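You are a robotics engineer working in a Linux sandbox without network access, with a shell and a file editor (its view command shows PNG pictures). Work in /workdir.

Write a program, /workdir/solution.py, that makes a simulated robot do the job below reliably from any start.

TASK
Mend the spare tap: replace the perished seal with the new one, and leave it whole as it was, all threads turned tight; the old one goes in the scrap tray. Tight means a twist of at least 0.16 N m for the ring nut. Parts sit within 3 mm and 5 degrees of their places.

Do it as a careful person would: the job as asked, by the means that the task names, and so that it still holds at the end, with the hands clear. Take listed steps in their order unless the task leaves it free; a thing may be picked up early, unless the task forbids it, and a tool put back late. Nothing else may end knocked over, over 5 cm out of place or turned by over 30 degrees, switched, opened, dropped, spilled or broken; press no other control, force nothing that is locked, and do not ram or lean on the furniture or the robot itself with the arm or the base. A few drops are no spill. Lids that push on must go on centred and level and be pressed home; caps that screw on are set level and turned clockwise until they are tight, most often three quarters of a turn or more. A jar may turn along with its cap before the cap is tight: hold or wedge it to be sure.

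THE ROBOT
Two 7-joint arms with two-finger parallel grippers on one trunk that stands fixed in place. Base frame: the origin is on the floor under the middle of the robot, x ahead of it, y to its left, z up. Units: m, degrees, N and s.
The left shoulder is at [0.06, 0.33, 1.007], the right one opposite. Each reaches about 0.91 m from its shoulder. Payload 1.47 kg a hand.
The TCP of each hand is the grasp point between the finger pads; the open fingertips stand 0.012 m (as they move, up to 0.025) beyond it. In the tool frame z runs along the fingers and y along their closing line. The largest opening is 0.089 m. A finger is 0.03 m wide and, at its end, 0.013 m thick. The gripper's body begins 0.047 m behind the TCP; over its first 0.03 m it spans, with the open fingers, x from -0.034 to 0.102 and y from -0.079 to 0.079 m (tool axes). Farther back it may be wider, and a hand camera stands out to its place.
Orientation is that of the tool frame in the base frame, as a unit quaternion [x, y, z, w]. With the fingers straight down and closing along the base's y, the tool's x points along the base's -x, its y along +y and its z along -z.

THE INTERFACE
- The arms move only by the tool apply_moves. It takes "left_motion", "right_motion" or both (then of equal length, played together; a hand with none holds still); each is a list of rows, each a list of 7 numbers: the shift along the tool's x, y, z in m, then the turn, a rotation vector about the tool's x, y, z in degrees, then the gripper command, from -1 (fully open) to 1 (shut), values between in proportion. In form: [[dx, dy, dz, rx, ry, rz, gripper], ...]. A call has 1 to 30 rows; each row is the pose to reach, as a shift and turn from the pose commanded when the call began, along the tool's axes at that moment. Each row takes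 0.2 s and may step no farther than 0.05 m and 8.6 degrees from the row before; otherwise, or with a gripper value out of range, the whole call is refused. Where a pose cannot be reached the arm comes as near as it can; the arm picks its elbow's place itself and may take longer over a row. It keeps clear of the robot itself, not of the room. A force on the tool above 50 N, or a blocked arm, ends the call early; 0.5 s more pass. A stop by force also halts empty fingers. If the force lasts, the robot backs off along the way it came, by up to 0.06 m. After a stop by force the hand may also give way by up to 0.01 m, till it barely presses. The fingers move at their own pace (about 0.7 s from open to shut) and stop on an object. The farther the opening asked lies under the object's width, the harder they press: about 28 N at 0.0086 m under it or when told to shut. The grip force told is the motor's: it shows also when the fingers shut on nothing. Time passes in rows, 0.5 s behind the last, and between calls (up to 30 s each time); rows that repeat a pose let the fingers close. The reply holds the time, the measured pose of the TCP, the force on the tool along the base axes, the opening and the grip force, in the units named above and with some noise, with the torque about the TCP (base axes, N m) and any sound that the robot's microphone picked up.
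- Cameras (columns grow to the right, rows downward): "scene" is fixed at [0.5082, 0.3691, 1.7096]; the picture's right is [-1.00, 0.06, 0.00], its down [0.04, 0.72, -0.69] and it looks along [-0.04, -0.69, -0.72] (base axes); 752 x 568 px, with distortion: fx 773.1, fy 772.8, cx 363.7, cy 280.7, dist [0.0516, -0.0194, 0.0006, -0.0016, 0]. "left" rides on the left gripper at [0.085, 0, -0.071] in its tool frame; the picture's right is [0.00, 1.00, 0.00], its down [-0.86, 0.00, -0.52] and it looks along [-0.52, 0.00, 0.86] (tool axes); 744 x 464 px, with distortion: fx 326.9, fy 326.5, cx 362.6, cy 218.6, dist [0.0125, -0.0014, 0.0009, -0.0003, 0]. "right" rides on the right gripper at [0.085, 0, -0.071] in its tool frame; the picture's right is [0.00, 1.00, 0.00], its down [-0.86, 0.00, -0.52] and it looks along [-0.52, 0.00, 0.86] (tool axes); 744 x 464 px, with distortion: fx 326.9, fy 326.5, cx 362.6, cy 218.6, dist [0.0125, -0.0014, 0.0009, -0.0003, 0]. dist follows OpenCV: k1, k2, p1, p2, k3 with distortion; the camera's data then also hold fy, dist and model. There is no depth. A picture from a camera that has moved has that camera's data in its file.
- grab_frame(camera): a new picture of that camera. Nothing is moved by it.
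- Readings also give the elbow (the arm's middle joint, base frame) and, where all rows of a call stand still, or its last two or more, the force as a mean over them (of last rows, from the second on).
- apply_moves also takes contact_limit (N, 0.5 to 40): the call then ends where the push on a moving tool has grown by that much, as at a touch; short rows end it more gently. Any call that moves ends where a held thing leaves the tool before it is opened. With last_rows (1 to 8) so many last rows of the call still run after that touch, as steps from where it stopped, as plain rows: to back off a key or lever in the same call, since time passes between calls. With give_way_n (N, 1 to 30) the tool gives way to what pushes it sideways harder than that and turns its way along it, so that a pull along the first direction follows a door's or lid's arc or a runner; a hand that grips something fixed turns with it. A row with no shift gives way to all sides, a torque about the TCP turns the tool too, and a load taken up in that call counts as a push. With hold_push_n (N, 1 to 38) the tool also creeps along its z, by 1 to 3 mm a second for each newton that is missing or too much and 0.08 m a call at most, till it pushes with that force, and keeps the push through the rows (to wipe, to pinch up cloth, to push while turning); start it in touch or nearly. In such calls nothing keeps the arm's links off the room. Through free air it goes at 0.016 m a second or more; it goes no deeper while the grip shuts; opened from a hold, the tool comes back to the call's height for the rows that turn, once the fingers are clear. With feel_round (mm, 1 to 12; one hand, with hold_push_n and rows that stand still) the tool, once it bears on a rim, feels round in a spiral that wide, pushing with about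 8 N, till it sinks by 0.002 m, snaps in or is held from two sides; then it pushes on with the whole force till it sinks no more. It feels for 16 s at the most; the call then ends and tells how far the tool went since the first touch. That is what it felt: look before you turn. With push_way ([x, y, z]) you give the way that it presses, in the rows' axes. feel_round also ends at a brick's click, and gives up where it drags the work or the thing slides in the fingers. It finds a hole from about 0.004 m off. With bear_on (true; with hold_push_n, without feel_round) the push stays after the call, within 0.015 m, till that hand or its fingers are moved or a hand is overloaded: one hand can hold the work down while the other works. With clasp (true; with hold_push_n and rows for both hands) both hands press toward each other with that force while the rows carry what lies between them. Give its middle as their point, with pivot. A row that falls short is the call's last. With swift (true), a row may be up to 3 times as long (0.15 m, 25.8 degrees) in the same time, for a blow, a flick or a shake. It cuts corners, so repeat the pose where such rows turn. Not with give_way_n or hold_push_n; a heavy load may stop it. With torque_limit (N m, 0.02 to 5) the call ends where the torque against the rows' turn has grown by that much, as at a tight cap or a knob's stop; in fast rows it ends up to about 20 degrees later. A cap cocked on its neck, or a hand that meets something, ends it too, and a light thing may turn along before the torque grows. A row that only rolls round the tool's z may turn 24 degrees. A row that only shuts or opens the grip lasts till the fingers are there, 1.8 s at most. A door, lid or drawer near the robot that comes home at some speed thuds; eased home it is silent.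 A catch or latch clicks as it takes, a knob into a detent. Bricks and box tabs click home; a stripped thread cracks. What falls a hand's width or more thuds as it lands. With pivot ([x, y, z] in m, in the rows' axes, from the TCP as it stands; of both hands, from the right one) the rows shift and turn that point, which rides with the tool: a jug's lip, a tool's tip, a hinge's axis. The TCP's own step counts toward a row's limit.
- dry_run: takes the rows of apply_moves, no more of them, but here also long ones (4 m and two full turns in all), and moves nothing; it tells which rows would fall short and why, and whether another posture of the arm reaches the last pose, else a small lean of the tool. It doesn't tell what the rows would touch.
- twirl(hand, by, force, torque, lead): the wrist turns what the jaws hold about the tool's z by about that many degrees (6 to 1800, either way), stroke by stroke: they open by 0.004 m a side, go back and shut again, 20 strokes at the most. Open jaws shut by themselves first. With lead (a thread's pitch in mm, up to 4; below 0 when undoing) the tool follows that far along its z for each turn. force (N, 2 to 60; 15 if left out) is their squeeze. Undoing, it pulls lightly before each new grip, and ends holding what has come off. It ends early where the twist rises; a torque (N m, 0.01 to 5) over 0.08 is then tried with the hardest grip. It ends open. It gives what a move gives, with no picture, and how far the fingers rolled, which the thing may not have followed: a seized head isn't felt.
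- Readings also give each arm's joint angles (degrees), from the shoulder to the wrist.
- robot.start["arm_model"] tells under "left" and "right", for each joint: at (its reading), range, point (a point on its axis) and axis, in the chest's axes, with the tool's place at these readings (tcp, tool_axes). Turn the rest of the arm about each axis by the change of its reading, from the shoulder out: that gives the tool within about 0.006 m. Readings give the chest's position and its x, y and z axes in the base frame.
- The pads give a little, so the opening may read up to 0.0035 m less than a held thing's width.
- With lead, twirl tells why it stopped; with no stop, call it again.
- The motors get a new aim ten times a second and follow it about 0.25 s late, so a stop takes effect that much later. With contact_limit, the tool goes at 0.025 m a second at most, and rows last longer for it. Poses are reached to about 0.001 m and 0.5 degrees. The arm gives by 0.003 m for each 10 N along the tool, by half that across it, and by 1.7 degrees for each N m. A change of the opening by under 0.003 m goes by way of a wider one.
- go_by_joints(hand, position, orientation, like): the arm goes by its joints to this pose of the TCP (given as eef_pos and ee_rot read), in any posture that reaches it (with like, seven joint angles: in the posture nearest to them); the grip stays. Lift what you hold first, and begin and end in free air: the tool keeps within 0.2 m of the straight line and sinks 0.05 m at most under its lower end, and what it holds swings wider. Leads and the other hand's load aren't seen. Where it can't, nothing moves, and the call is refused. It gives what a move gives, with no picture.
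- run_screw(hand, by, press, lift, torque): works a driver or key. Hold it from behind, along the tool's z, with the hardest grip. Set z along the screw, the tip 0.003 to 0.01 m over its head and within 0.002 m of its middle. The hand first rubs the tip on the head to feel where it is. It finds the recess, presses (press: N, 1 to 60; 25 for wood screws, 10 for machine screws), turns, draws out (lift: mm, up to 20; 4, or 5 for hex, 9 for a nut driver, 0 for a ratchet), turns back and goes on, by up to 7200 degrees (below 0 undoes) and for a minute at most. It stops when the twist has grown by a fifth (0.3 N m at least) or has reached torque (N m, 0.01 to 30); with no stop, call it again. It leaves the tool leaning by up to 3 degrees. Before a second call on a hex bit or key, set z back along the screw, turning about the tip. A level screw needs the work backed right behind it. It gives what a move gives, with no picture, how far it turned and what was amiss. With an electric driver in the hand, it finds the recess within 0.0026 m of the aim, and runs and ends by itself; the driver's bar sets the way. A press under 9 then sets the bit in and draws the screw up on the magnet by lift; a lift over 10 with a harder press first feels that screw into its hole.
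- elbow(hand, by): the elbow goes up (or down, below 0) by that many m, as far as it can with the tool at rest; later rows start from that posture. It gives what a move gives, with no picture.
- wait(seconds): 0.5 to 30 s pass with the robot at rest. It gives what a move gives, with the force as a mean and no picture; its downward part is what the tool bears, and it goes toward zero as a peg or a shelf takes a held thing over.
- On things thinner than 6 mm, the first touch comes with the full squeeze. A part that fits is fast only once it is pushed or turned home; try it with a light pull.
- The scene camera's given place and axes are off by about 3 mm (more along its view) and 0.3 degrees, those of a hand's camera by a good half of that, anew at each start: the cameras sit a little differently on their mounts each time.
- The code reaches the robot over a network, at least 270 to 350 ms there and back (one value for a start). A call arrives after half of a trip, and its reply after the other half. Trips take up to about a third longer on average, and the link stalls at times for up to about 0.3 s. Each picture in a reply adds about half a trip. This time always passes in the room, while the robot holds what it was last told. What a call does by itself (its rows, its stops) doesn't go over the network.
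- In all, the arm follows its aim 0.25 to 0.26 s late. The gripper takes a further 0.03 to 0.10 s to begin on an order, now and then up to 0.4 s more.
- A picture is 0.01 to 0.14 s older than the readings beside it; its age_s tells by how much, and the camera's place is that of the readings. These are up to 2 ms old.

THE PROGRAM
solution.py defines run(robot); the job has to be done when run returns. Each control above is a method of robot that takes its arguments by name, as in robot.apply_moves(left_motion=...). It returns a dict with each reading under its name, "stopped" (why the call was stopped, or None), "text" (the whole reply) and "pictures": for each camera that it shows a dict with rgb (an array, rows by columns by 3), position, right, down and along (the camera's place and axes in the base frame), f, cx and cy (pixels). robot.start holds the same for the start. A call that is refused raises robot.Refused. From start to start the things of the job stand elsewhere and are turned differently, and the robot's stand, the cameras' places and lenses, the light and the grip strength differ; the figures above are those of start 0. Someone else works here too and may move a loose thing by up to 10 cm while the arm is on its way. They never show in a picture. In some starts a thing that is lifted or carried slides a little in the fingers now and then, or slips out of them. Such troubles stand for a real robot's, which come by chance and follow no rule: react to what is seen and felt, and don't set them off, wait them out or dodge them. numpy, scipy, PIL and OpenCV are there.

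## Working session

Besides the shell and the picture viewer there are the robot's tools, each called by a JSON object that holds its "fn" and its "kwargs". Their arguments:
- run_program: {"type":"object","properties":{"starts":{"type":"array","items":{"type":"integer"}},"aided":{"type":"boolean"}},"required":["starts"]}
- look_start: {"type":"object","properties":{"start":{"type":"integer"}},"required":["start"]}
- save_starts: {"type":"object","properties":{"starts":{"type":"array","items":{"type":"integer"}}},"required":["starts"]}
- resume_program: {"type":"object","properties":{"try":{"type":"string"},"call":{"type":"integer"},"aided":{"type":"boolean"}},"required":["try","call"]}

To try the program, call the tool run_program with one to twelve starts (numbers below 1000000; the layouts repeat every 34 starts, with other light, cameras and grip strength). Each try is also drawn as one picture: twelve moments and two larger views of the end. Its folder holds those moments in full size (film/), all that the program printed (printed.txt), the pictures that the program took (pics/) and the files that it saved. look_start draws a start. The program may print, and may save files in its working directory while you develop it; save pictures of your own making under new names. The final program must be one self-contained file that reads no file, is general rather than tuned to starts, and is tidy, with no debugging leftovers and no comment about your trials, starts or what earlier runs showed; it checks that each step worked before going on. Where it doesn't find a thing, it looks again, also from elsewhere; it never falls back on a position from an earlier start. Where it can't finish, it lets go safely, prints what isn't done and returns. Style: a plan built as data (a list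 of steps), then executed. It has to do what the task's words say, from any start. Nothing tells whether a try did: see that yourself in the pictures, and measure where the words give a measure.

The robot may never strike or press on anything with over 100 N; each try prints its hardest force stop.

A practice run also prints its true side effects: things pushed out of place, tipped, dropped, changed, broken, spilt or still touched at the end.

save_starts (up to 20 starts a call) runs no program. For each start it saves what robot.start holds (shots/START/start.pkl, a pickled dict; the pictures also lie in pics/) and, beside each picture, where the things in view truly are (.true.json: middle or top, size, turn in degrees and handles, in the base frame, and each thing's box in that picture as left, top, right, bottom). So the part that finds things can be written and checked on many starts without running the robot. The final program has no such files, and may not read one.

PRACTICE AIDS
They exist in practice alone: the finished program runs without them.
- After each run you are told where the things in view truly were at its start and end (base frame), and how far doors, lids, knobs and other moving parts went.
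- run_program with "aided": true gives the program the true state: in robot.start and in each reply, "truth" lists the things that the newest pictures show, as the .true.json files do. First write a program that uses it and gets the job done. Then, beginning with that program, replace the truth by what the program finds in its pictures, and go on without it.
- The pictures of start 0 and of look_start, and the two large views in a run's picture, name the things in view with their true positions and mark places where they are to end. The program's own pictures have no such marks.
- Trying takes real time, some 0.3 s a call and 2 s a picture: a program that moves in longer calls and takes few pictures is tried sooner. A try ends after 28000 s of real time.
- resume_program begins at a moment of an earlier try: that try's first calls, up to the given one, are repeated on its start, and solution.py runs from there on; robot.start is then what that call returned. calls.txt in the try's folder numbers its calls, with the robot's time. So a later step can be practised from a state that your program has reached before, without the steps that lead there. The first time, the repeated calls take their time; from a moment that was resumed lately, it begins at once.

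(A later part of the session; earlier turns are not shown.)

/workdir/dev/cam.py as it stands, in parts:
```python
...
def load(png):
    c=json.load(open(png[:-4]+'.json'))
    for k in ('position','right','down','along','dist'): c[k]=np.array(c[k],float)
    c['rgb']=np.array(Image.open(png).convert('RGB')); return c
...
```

View /tmp/m2.png

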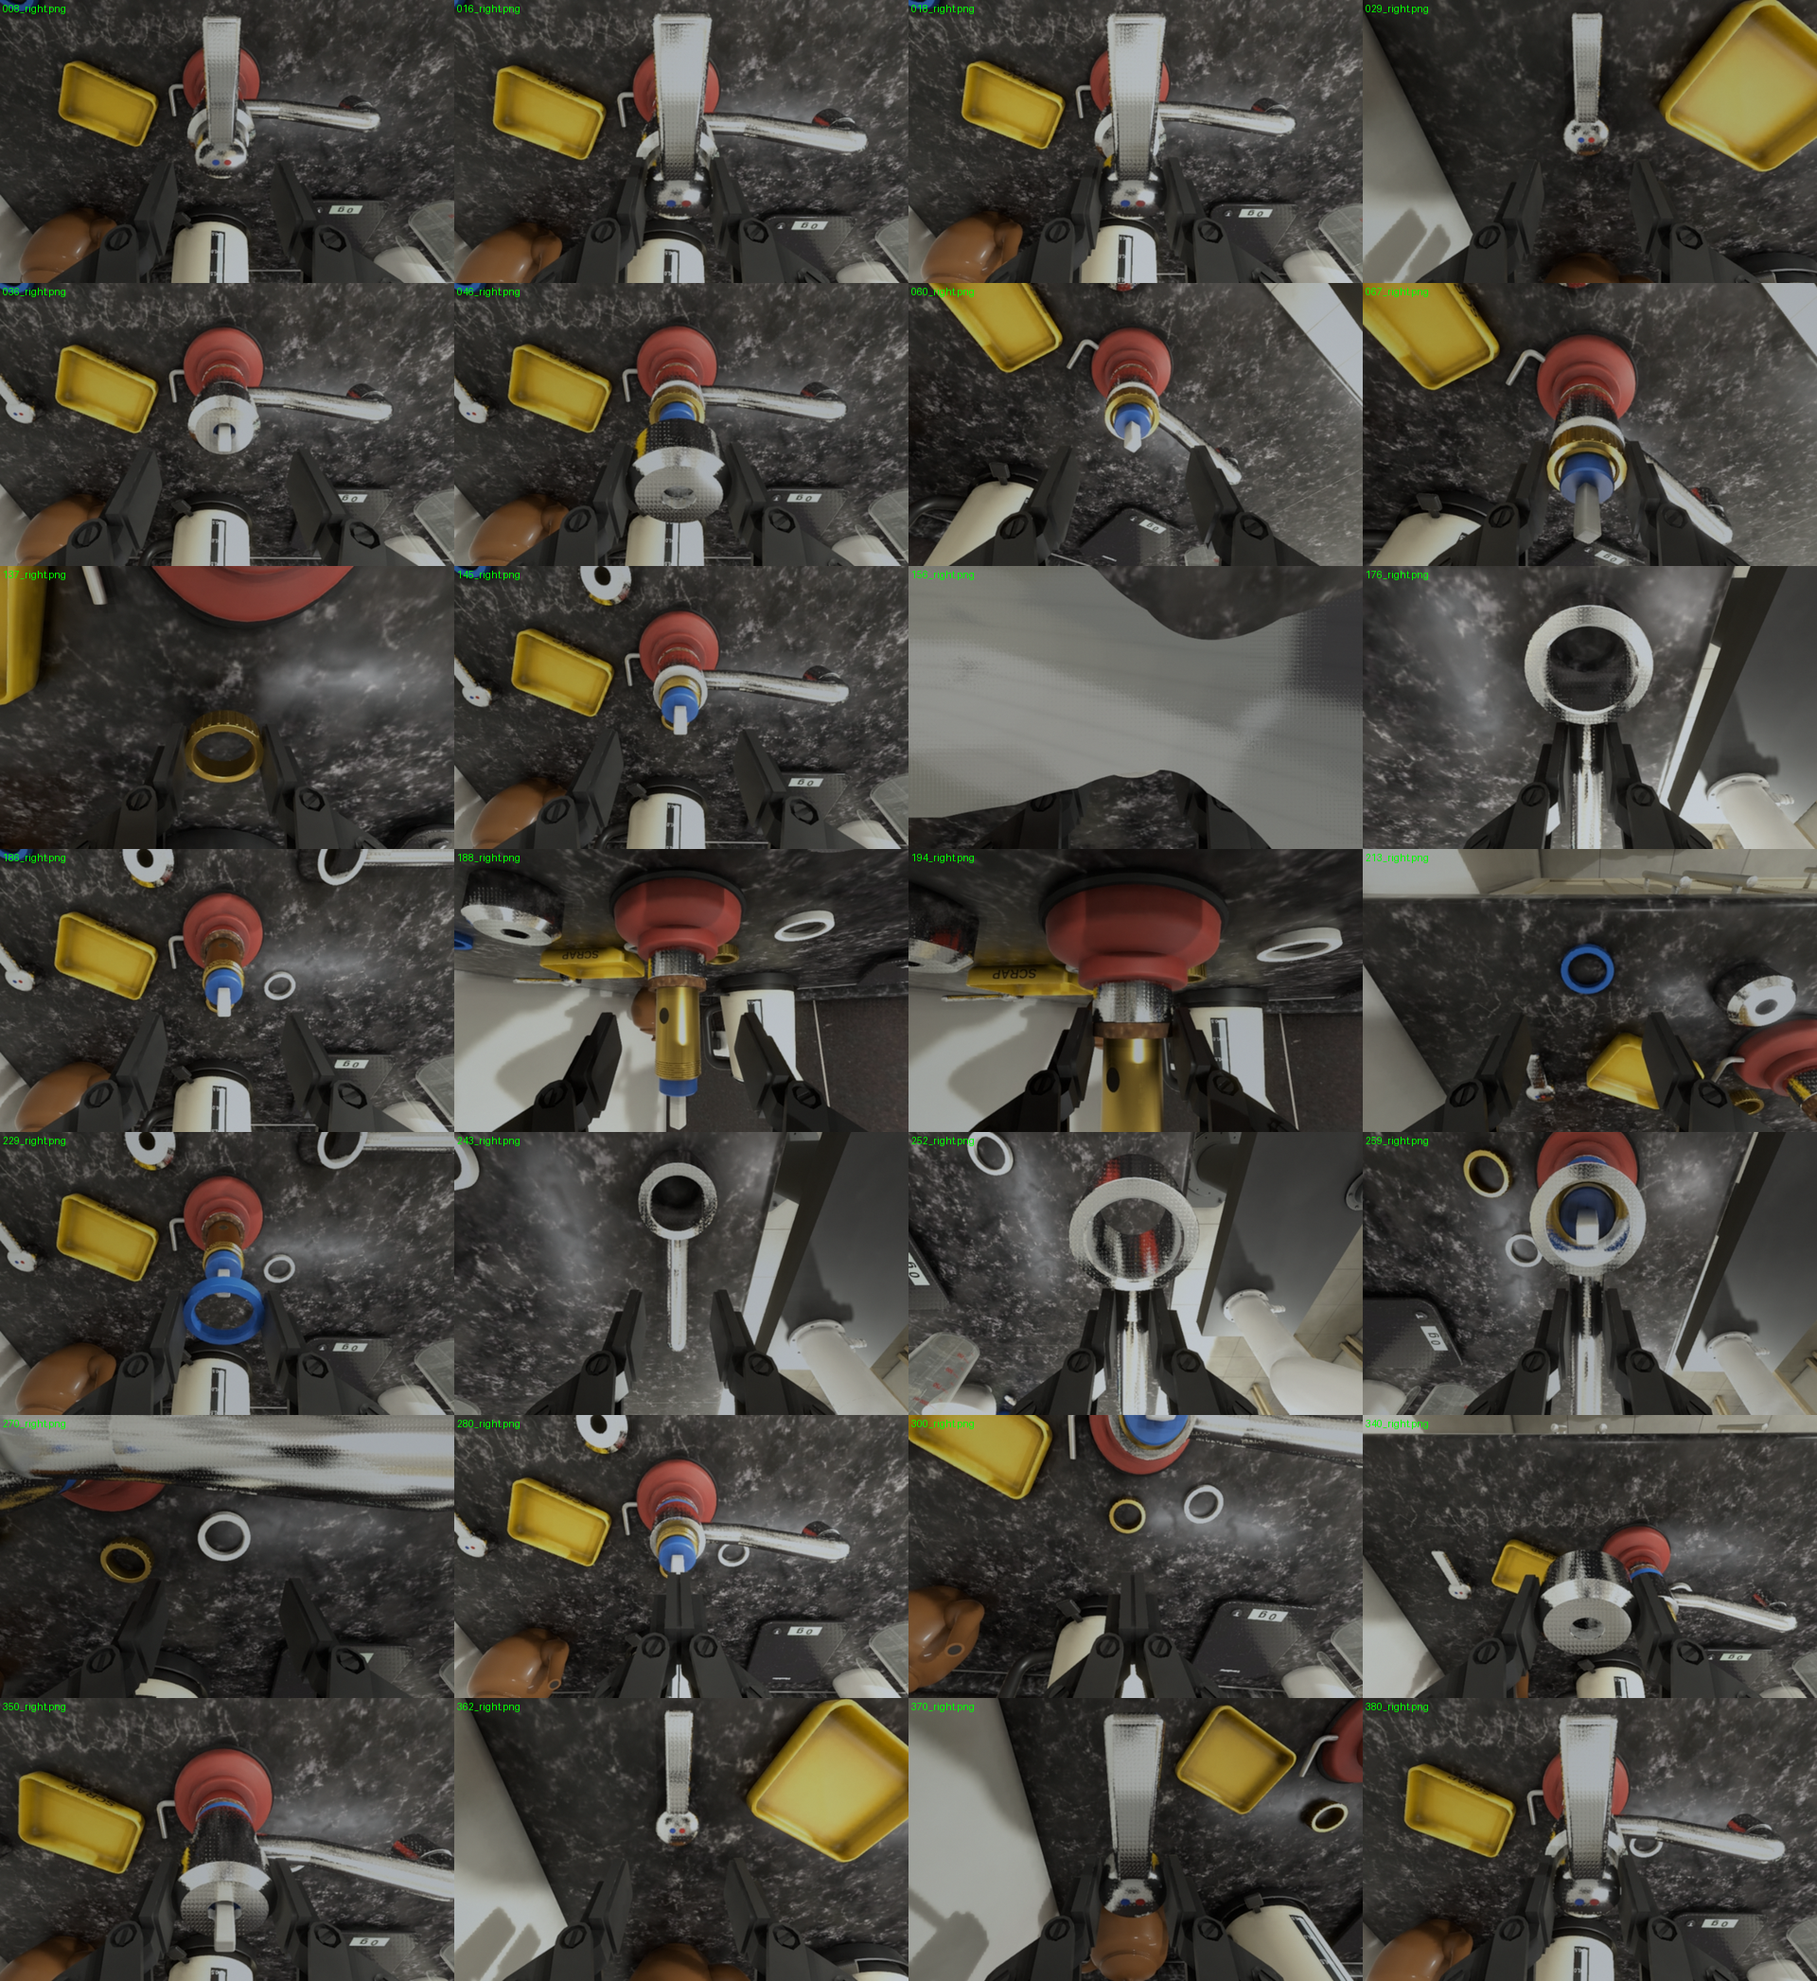

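```bash
cd /workdir && python3 - <<'E'
import pickle,json,numpy as np
np.set_printoptions(precision=3,suppress=True,linewidth=200)
d=pickle.load(open('shots/3/start.pkl','rb'))
print([k for k in d]); m=d['arm_model']['right']; print(type(m), m if len(str(m))<1500 else str(m)[:1500])
for s in range(34):
    th={}
    for c in ['scene','left','right']:
        for t in json.load(open(f'shots/{s}/pics/000_{c}.true.json'))['things']: th[t['name']]=t
    T=np.array(th['perished seal']['centre'][:2]); S=np.array([.06,-.33 if T[1]<0 else .33])
    N=np.array(th['new seal']['centre'][:2]); Q=np.array(th['scrap']['top'][:2])
    print(s,T,'r %.2f az %.0f'%(np.linalg.norm(T-S),np.degrees(np.arctan2(*(T-S)[::-1]))),'seal',N-T,'%.2f'%np.linalg.norm(N-S),'tray',Q-T,'%.2f'%np.linalg.norm(Q-S))
E
```

```text
['stopped', 'text', 'clock', 'left_eef_pos', 'left_ee_rot', 'left_force', 'left_torque', 'left_opening', 'left_grasp_force', 'left_joint angles', 'left_elbow', 'right_eef_pos', 'right_ee_rot', 'right_force', 'right_torque', 'right_opening', 'right_grasp_force', 'right_joint angles', 'right_elbow', 'chest position', 'chest axes', 'pictures', 'arm_model']
<class 'dict'> {'at': [52.61, -21.19, -9.15, 74.33, -4.11, 126.54, -138.36], 'range': [[-175.0, 175.0], [-116.0, 118.0], [-175.0, 175.0], [-3.0, 181.0], [-175.0, 175.0], [-95.0, 178.0], [-175.0, 175.0]], 'point': [[0.06, -0.33, 0.0], [0.06, -0.33, 0.0], [-0.0043, -0.4142, 0.2732], [0.0317, -0.3808, 0.2919], [0.2066, -0.2328, 0.558], [0.2066, -0.2328, 0.558], [0.2634, -0.1823, 0.461]], 'axis': [[0.0, 0.0, 1.0], [-0.7945, 0.6072, 0.0], [-0.2195, -0.2872, 0.9324], [-0.6944, 0.7173, 0.0575], [0.6006, 0.5337, 0.5954], [-0.6642, 0.7475, 0.0], [0.0, 0.0, -1.0]], 'slides': [False, False, False, False, False, False, False], 'tcp': [0.2635,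 -0.1823, 0.3112], 'tool_axes': [[-1.0, 0.0002, 0.0], [0.0002, 1.0, 0.0], [0.0, 0.0, -1.0]]}
0 [ 0.49 -0.16] r 0.46 az 22 seal [-0.112 -0.233] 0.32 tray [ 0.031 -0.163] 0.46
1 [ 0.49 -0.06] r 0.51 az 32 seal [-0.122 -0.045] 0.38 tray [ 0.019 -0.157] 0.46
2 [ 0.44 -0.16] r 0.42 az 24 seal [0.066 0.122] 0.53 tray [-0.038 -0.153] 0.34
3 [ 0.49 -0.11] r 0.48 az 27 seal [0.13  0.008] 0.60 tray [ 0.026 -0.137] 0.46
4 [ 0.44 -0.06] r 0.47 az 35 seal [-0.126  0.019] 0.38 tray [ 0.015 -0.159] 0.41
5 [ 0.54 -0.06] r 0.55 az 29 seal [-0.067 -0.23 ] 0.41 tray [-0.094 -0.089] 0.43
6 [ 0.54 -0.16] r 0.51 az 20 seal [-0.088  0.049] 0.45 tray [ 0.013 -0.256] 0.50
7 [ 0.59 -0.11] r 0.57 az 23 seal [-0.142 -0.217] 0.39 tray [ 0.001 -0.19 ] 0.53
8 [ 0.54 -0.06] r 0.55 az 29 seal [-0.069 -0.135] 0.43 tray [ 0.049 -0.162] 0.54
9 [ 0.54 -0.16] r 0.51 az 20 seal [-0.1   -0.103] 0.39 tray [ 0.027 -0.185] 0.51
10 [ 0.59 -0.06] r 0.59 az 27 seal [-0.045  0.132] 0.63 tray [ 0.025 -0.21 ] 0.56
11 [ 0.54 -0.06] r 0.55 az 29 seal [-0.067 -0.131] 0.44 tray [ 0.073 -0.162] 0.56
12 [ 0.59 -0.06] r 0.59 az 27 seal [-0.116  0.064] 0.53 tray [ 0.061 -0.156] 0.60
13 [ 0.49 -0.11] r 0.48 az 27 seal [-0.06  -0.262] 0.37 tray [ 0.071 -0.163] 0.50
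14 [ 0.49 -0.21] r 0.45 az 16 seal [0.06  0.082] 0.53 tray [ 0.062 -0.231] 0.50
15 [ 0.49 -0.11] r 0.48 az 27 seal [-0.121 -0.153] 0.32 tray [ 0.011 -0.147] 0.45
16 [ 0.54 -0.16] r 0.51 az 20 seal [-0.102 -0.047] 0.40 tray [ 0.047 -0.141] 0.53
17 [ 0.54 -0.06] r 0.55 az 29 seal [-0.079 -0.137] 0.42 tray [ 0.072 -0.143] 0.57
18 [ 0.54 -0.06] r 0.55 az 29 seal [0.042 0.101] 0.64 tray [ 0.035 -0.18 ] 0.52
19 [ 0.49 -0.06] r 0.51 az 32 seal [-0.113 -0.108] 0.36 tray [ 0.063 -0.187] 0.50
20 [ 0.54 -0.06] r 0.55 az 29 seal [ 0.076 -0.051] 0.60 tray [ 0.028 -0.174] 0.52
21 [ 0.54 -0.06] r 0.55 az 29 seal [-0.078 -0.159] 0.42 tray [ 0.067 -0.139] 0.56
22 [ 0.54 -0.06] r 0.55 az 29 seal [-0.094 -0.052] 0.44 tray [-0.063 -0.176] 0.43
23 [ 0.49 -0.11] r 0.48 az 27 seal [-0.099 -0.085] 0.36 tray [ 0.027 -0.202] 0.46
24 [0.53  0.304] r 0.47 az -3 seal [ 0.051 -0.148] 0.55 tray [ 0.174 -0.103] 0.66
25 [ 0.44 -0.16] r 0.42 az 24 seal [ 0.021 -0.104] 0.41 tray [ 0.154 -0.037] 0.55
26 [ 0.44 -0.06] r 0.47 az 35 seal [-0.085 -0.132] 0.33 tray [ 0.06  -0.181] 0.45
27 [ 0.54 -0.06] r 0.55 az 29 seal [-0.127  0.047] 0.47 tray [ 0.042 -0.148] 0.54
28 [ 0.49 -0.11] r 0.48 az 27 seal [0.07  0.085] 0.59 tray [-0.02  -0.169] 0.41
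29 [ 0.59 -0.11] r 0.57 az 23 seal [-0.15  -0.016] 0.43 tray [ 0.019 -0.174] 0.55
30 [ 0.54 -0.16] r 0.51 az 20 seal [ 0.168 -0.005] 0.67 tray [ 0.047 -0.152] 0.53
31 [ 0.44 -0.16] r 0.42 az 24 seal [ 0.138 -0.024] 0.54 tray [ 0.063 -0.15 ] 0.44
32 [ 0.59 -0.11] r 0.57 az 23 seal [-0.047 -0.14 ] 0.49 tray [-0.073 -0.264] 0.46
33 [ 0.54 -0.06] r 0.55 az 29 seal [ 0.021 -0.293] 0.50 tray [ 0.041 -0.174] 0.53
```

```bash
mkdir -p /workdir/src && cd /workdir && cat > src/a_geom.py <<'E'
"""Mends the spare tap: strips it, changes the seal and puts it together again."""
from dataclasses import dataclass, field
from itertools import combinations

import cv2
import numpy as np
from scipy import ndimage
from scipy.optimize import least_squares, minimize
from scipy.spatial.transform import Rotation


# ---------------------------------------------------------------- geometry

UP = np.array([0.0, 0.0, 1.0])


def turn(degrees):
    """Rotation matrix of a rotation vector."""
    return Rotation.from_rotvec(degrees, degrees=True).as_matrix()


def pose(position=(0, 0, 0), axes=np.eye(3)):
    matrix = np.eye(4)
    matrix[:3, :3], matrix[:3, 3] = axes, position
    return matrix


def nudge(six):
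    """Pose of a shift (m) and a rotation vector (degrees)."""
    return pose(six[:3], turn(six[3:]))


def six_of(matrix):
    return np.r_[matrix[:3, 3], Rotation.from_matrix(matrix[:3, :3]).as_rotvec(degrees=True)]


def apply(matrix, points):
    return points @ matrix[:3, :3].T + matrix[:3, 3]


def raised(matrix, by):
    return pose(UP * by) @ matrix


def heading(degrees):
    angle = np.radians(degrees)
    return np.stack([np.cos(angle), np.sin(angle), 0 * angle], -1)


def bearing(vector):
    return np.degrees(np.arctan2(vector[1], vector[0]))


def wrap(degrees):
    return (degrees + 180) % 360 - 180


def upright(position, yaw=0.0):
    return pose(position, turn(UP * yaw))


def tilt_of(matrix):
    return np.degrees(np.arccos(np.clip(matrix[2, 2], -1, 1)))


FINGERS_DOWN = np.diag([1.0, -1.0, -1.0])


def tool(position, yaw, lean=0.0):
    """Tool pose with the camera towards yaw and the fingers leaning that way."""
    return pose(position, turn(UP * yaw) @ turn([0, -lean, 0]) @ FINGERS_DOWN)


def swing_and_yaw(matrix):
    """Splits a tool's orientation into its lean (a rotation vector) and its yaw."""
    back = -matrix[:3, 2]
    axis = np.cross(UP, back)
    size = np.linalg.norm(axis)
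    swing = axis / max(size, 1e-9) * np.degrees(np.arctan2(size, back[2]))
    return swing, bearing(turn(-swing) @ matrix[:3, 0])


def grid(centre, half, step):
    """A level square of points round the centre."""
    ticks = np.arange(-round(half / step), round(half / step) + 1) * step
    x, y = np.meshgrid(ticks, ticks, indexing="ij")
    return np.stack([x, y, 0 * x], -1) + centre


def blur(image, sigma):
    return cv2.GaussianBlur(image, (0, 0), sigma)


E
cat > dev/t2.py <<'E'
exec(open('src/a_geom.py').read())
import pickle,time,sys
from PIL import Image
np.set_printoptions(precision=4,suppress=True,linewidth=200)
class View:
    def __init__(self, picture, mount=np.eye(4)):
        self.given = pose(picture["position"], np.transpose([picture["right"], picture["down"], picture["along"]]))
        self.pose = self.given @ mount
        self.lens = np.array([[picture["f"], 0, picture["cx"]], [0, picture["fy"], picture["cy"]], [0, 0, 1]])
        self.dist = np.array(picture["dist"], float)
        rgb = picture["rgb"].astype(np.float32)
        light = rgb.mean(2, keepdims=True)
        plain = ((light > 25) & (light < 235))[..., 0]
        self.rgb = rgb / np.median((rgb / (light + 1e-3))[plain], 0)
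        self.shade = np.log(self.rgb.mean(2) + 15)
    def project(self, points):
        local = (points - self.pose[:3, 3]) @ self.pose[:3, :3]
        x, y = np.moveaxis(local[..., :2] / np.maximum(local[..., 2:], 1e-3), -1, 0)
        k1, k2, p1, p2, _ = self.dist
        r = np.minimum(x * x + y * y, 3)
        gain = 1 + k1 * r + k2 * r * r + 2 * p1 * y + 2 * p2 * x
        return np.stack([x * gain + p2 * r, y * gain + p1 * r], -1) * self.lens.diagonal()[:2] + self.lens[:2, 2]
    def sample(self, image, points, outside=0.0):
        pixels = self.project(points).astype(np.float32)
        return cv2.remap(image, pixels, None, cv2.INTER_LINEAR, borderValue=[outside] * 3)
    def texture(self, points):
        flat = self.sample(self.shade, points, np.nan)
        return np.nan_to_num(blur(flat, 0.8) - blur(flat, 3))

def matches(views, centre, step, reach):
    points = grid(centre, .26, step); half=14
    flats = [view.texture(points) for view in views]
    found=[]
    for a, b in combinations(range(len(views)), 2):
        for i in range(half+reach, len(points)-half-reach, 2*half):
            for j in range(half+reach, len(points)-half-reach, 2*half):
                patch = flats[a][i-half:i+half+1, j-half:j+half+1]
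                if (patch==0).any(): continue
                w=half+reach
                score = cv2.matchTemplate(flats[b][i-w:i+w+1, j-w:j+w+1], patch, cv2.TM_CCOEFF_NORMED)
                u, v = np.unravel_index(score.argmax(), score.shape)
                if score[u, v] > .7 and 0 < u < 2*reach and 0 < v < 2*reach:
                    peak = lambda s: (s[0]-s[2])/(2*(s[0]+s[2]-2*s[1]))
                    shift = np.array([u-reach+peak(score[u-1:u+2, v]), v-reach+peak(score[u, v-1:v+2]), 0])*step
                    found.append([(n, apply(np.linalg.inv(views[n].pose), p)) for n,p in ((a,points[i,j]),(b,points[i,j]+shift))])
    return found
def calibrate(views, centre, touch=None):
    x = np.r_[np.zeros(6), centre[2]]
    for step,reach in ((.002,10),(.0012,4)):
        m = matches(views, np.r_[centre[:2], x[6]], step, reach)
        given = np.array([[views[n].given for n,_ in p] for p in m]); rays=np.array([[r for _,r in p] for p in m])
        def gaps(x):
            cams = given @ nudge(x[:6]); d = np.einsum('nkij,nkj->nki', cams[...,:3,:3], rays)
            hits = cams[...,:3,3] + d*((x[6]-cams[...,2,3])/d[...,2])[...,None]
            return np.r_[(hits[:,0]-hits[:,1])[:,:2].ravel()/.0004, x[:3]/.002, x[3:6]/.3]
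        r = least_squares(gaps, x, loss='soft_l1', x_scale=[.001]*3+[.2]*3+[.001]); r = least_squares(gaps, r.x, loss='cauchy', x_scale=[.001]*3+[.2]*3+[.001]); x=r.x
        print(len(m), x[:3]*1000, x[3:6], x[6], 'med',np.median(abs(r.fun))*.4, np.sqrt(np.diag(np.linalg.inv(r.jac.T@r.jac)))*[1e3,1e3,1e3,1,1,1,1e3])
        for v in views: v.pose = v.given @ nudge(x[:6])
    return x
if __name__=='__main__':
  for s,T in ((41,(.59,-.11)),(46,(.59,-.06)),(59,(.44,-.16))):
    sh=pickle.load(open(f'runs/012_start{s}/shots.pkl','rb'))
    for sub in (range(7),range(1,7),(1,2,4,6),(0,3,5,4)):
        t=time.time(); V=[View(sh[i][0]) for i in sub]; x=calibrate(V,np.array([*T,.915])); print('  t',time.time()-t)
E
python3 dev/t2.py
```

```text
196 [-0.2522  1.6197  1.591 ] [0.0363 0.1916 0.0299] 0.9009383059435769 med 0.36073615362033906 [0.2189 0.2377 0.2281 0.0299 0.0292 0.0273 0.2072]
837 [-0.2624  1.4505  1.7761] [0.025  0.1913 0.031 ] 0.9005880692740278 med 0.14665042309142118 [0.0659 0.0821 0.0787 0.0101 0.0093 0.01   0.0704]
  t 2.2806615829467773
126 [-0.3359  1.7292  1.35  ] [0.0461 0.2037 0.0349] 0.900932864431617 med 0.3170608778420847 [0.2546 0.2596 0.2503 0.0335 0.0327 0.0338 0.2555]
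580 [-0.2939  1.5319  1.682 ] [0.0353 0.1977 0.0295] 0.900580019997547 med 0.15768485659506393 [0.076  0.094  0.0862 0.0119 0.0104 0.0124 0.0831]
  t 2.1526591777801514
45 [-0.4978  1.8864  1.1902] [0.0733 0.2158 0.1125] 0.9008694504560705 med 0.25428456855833975 [0.4887 0.4787 0.4158 0.0596 0.0656 0.0424 0.3813]
223 [-0.5904  1.7237  1.5145] [0.0601 0.2314 0.0817] 0.9006296127468189 med 0.149348815068312 [0.1434 0.1678 0.1278 0.0209 0.0196 0.0174 0.1204]
  t 1.0761723518371582
45 [-0.2001  1.8915  1.0624] [0.0509 0.1617 0.0748] 0.90110304805783 med 0.2180985918593221 [0.5215 0.6333 1.4537 0.0476 0.1461 0.2477 0.5273]
206 [-0.165   1.9275  0.9403] [0.0489 0.1492 0.0963] 0.9009789497051899 med 0.11594912278020675 [0.1812 0.2459 0.4731 0.0204 0.0573 0.1023 0.1967]
  t 0.8672726154327393
199 [-1.6006 -1.6993 -1.6029] [-0.1567  0.1008  0.044 ] 0.9006551218925405 med 0.4032079118478291 [0.2411 0.2528 0.2148 0.0324 0.0317 0.0231 0.185 ]
842 [-1.5137 -1.7946 -1.6183] [-0.1641  0.0856  0.0593] 0.900448985935695 med 0.1695842613579843 [0.073  0.0843 0.0799 0.0104 0.0098 0.009  0.0698]
  t 1.7342884540557861
149 [-1.4304 -1.7275 -1.5645] [-0.1586  0.0874  0.0168] 0.9005471035928421 med 0.4059991584997869 [0.267  0.2892 0.2416 0.0382 0.0346 0.0291 0.2273]
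589 [-1.465  -1.8903 -1.5529] [-0.1726  0.0853  0.0288] 0.9003482027551506 med 0.16089709763697502 [0.0818 0.096  0.0909 0.0122 0.0108 0.0111 0.0846]
  t 1.353919267654419
59 [-1.6427 -1.708  -1.6369] [-0.1696  0.1002  0.0205] 0.9005185623344247 med 0.33506594952013113 [0.4571 0.5489 0.4729 0.0666 0.0621 0.0376 0.3785]
240 [-1.6001 -1.7468 -1.5408] [-0.1608  0.0932  0.0343] 0.9003517518223376 med 0.09235375010913094 [0.1363 0.1567 0.1335 0.0194 0.0187 0.0138 0.1159]
  t 0.7205080986022949
35 [-1.7408 -2.6685  1.637 ] [-0.1071  0.1096  0.0922] 0.8997712503460289 med 0.275746682304151 [0.6446 0.7922 1.8897 0.0565 0.1543 0.2238 0.8108]
192 [-1.6803 -1.8277 -0.626 ] [-0.1084  0.0635  0.2273] 0.9005546492866567 med 0.16140819089197067 [0.2444 0.2961 0.6522 0.0229 0.0651 0.0958 0.2777]
  t 0.6451466083526611
263 [ 2.4033  2.0162 -1.4997] [ 0.043   0.0874 -0.1621] 0.9004537190823249 med 0.20794125375690753 [0.1834 0.1788 0.1648 0.0229 0.0215 0.02   0.1494]
1045 [ 2.5923  1.994  -1.3363] [ 0.0476  0.0674 -0.1735] 0.9002725633481052 med 0.1449031391704686 [0.0654 0.0773 0.07   0.0096 0.0079 0.0083 0.0645]
  t 1.9741246700286865
135 [ 2.5321  2.1035 -1.3954] [ 0.0587  0.0649 -0.1529] 0.900443257875954 med 0.1792432657968246 [0.2327 0.2145 0.1902 0.0291 0.0286 0.0247 0.1767]
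613 [ 2.6761  2.0698 -1.2558] [ 0.0597  0.0486 -0.161 ] 0.9003209918059276 med 0.13547914419995144 [0.0787 0.0896 0.0811 0.0117 0.0101 0.0102 0.0759]
  t 1.5126891136169434
54 [ 2.5073  2.0481 -1.1392] [ 0.0507  0.0861 -0.1741] 0.9002492298553572 med 0.13585409810717985 [0.405  0.4253 0.3744 0.0537 0.0549 0.0342 0.3292]
240 [ 2.6407  2.0568 -0.8954] [ 0.0663  0.0702 -0.1588] 0.9000356578707756 med 0.0995676712316762 [0.1287 0.1681 0.1316 0.0211 0.0175 0.0138 0.1163]
  t 0.6969723701477051
52 [ 2.1195  1.6267 -1.3854] [ 0.0077  0.1177 -0.1739] 0.899998453869409 med 0.19932318410957606 [0.423  0.4337 0.479  0.0505 0.0493 0.0476 0.5619]
262 [ 2.5285  1.8006 -1.1257] [ 0.0291  0.0803 -0.212 ] 0.9001246023852906 med 0.13194169303737402 [0.1233 0.1692 0.1902 0.019  0.0143 0.0192 0.2182]
  t 0.7091002464294434
```

```bash
cd /workdir && cat > dev/t3.py <<'E'
import sys; sys.argv=['x']; __name__='t3'
exec(open('dev/t2.py').read())
def likeness(a,b,s=4):
    return blur(a*b,s)/np.sqrt((blur(a*a,s)+1e-4)*(blur(b*b,s)+1e-4))
out=[]
for s,T in ((41,(.59,-.11)),(46,(.59,-.06)),(59,(.44,-.16))):
    sh=pickle.load(open(f'runs/012_start{s}/shots.pkl','rb'))
    V=[View(x[0]) for x in sh]; x=calibrate(V,np.array([*T,.915]))
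    P=grid(np.array([*T,x[6]]),.5,.002)
    F=[v.texture(P) for v in V]
    L=np.array([likeness(F[a],F[b]) for a,b in combinations(range(len(V)),2)])
    best=L.max(0); 
    idx=list(combinations(range(len(V)),2)); A=np.array([a for a,b in idx])[L.argmax(0)]
    C=np.array([v.sample(v.rgb,P) for v in V]); mos=np.take_along_axis(C,A[None,...,None],0)[0]
    free=best>.7
    free2=ndimage.binary_opening(ndimage.binary_closing(free,iterations=3),iterations=5)
    out.append(np.hstack([np.clip(mos*1.5,0,255),np.repeat(np.clip(best,0,1)[...,None]*255,3,2),np.repeat(free2[...,None]*255,3,2)])[::-1,::-1])
Image.fromarray(np.vstack(out).astype(np.uint8)).save('/tmp/m.png')
E
python3 dev/t3.py >/dev/null
```

```text
(no output)
```

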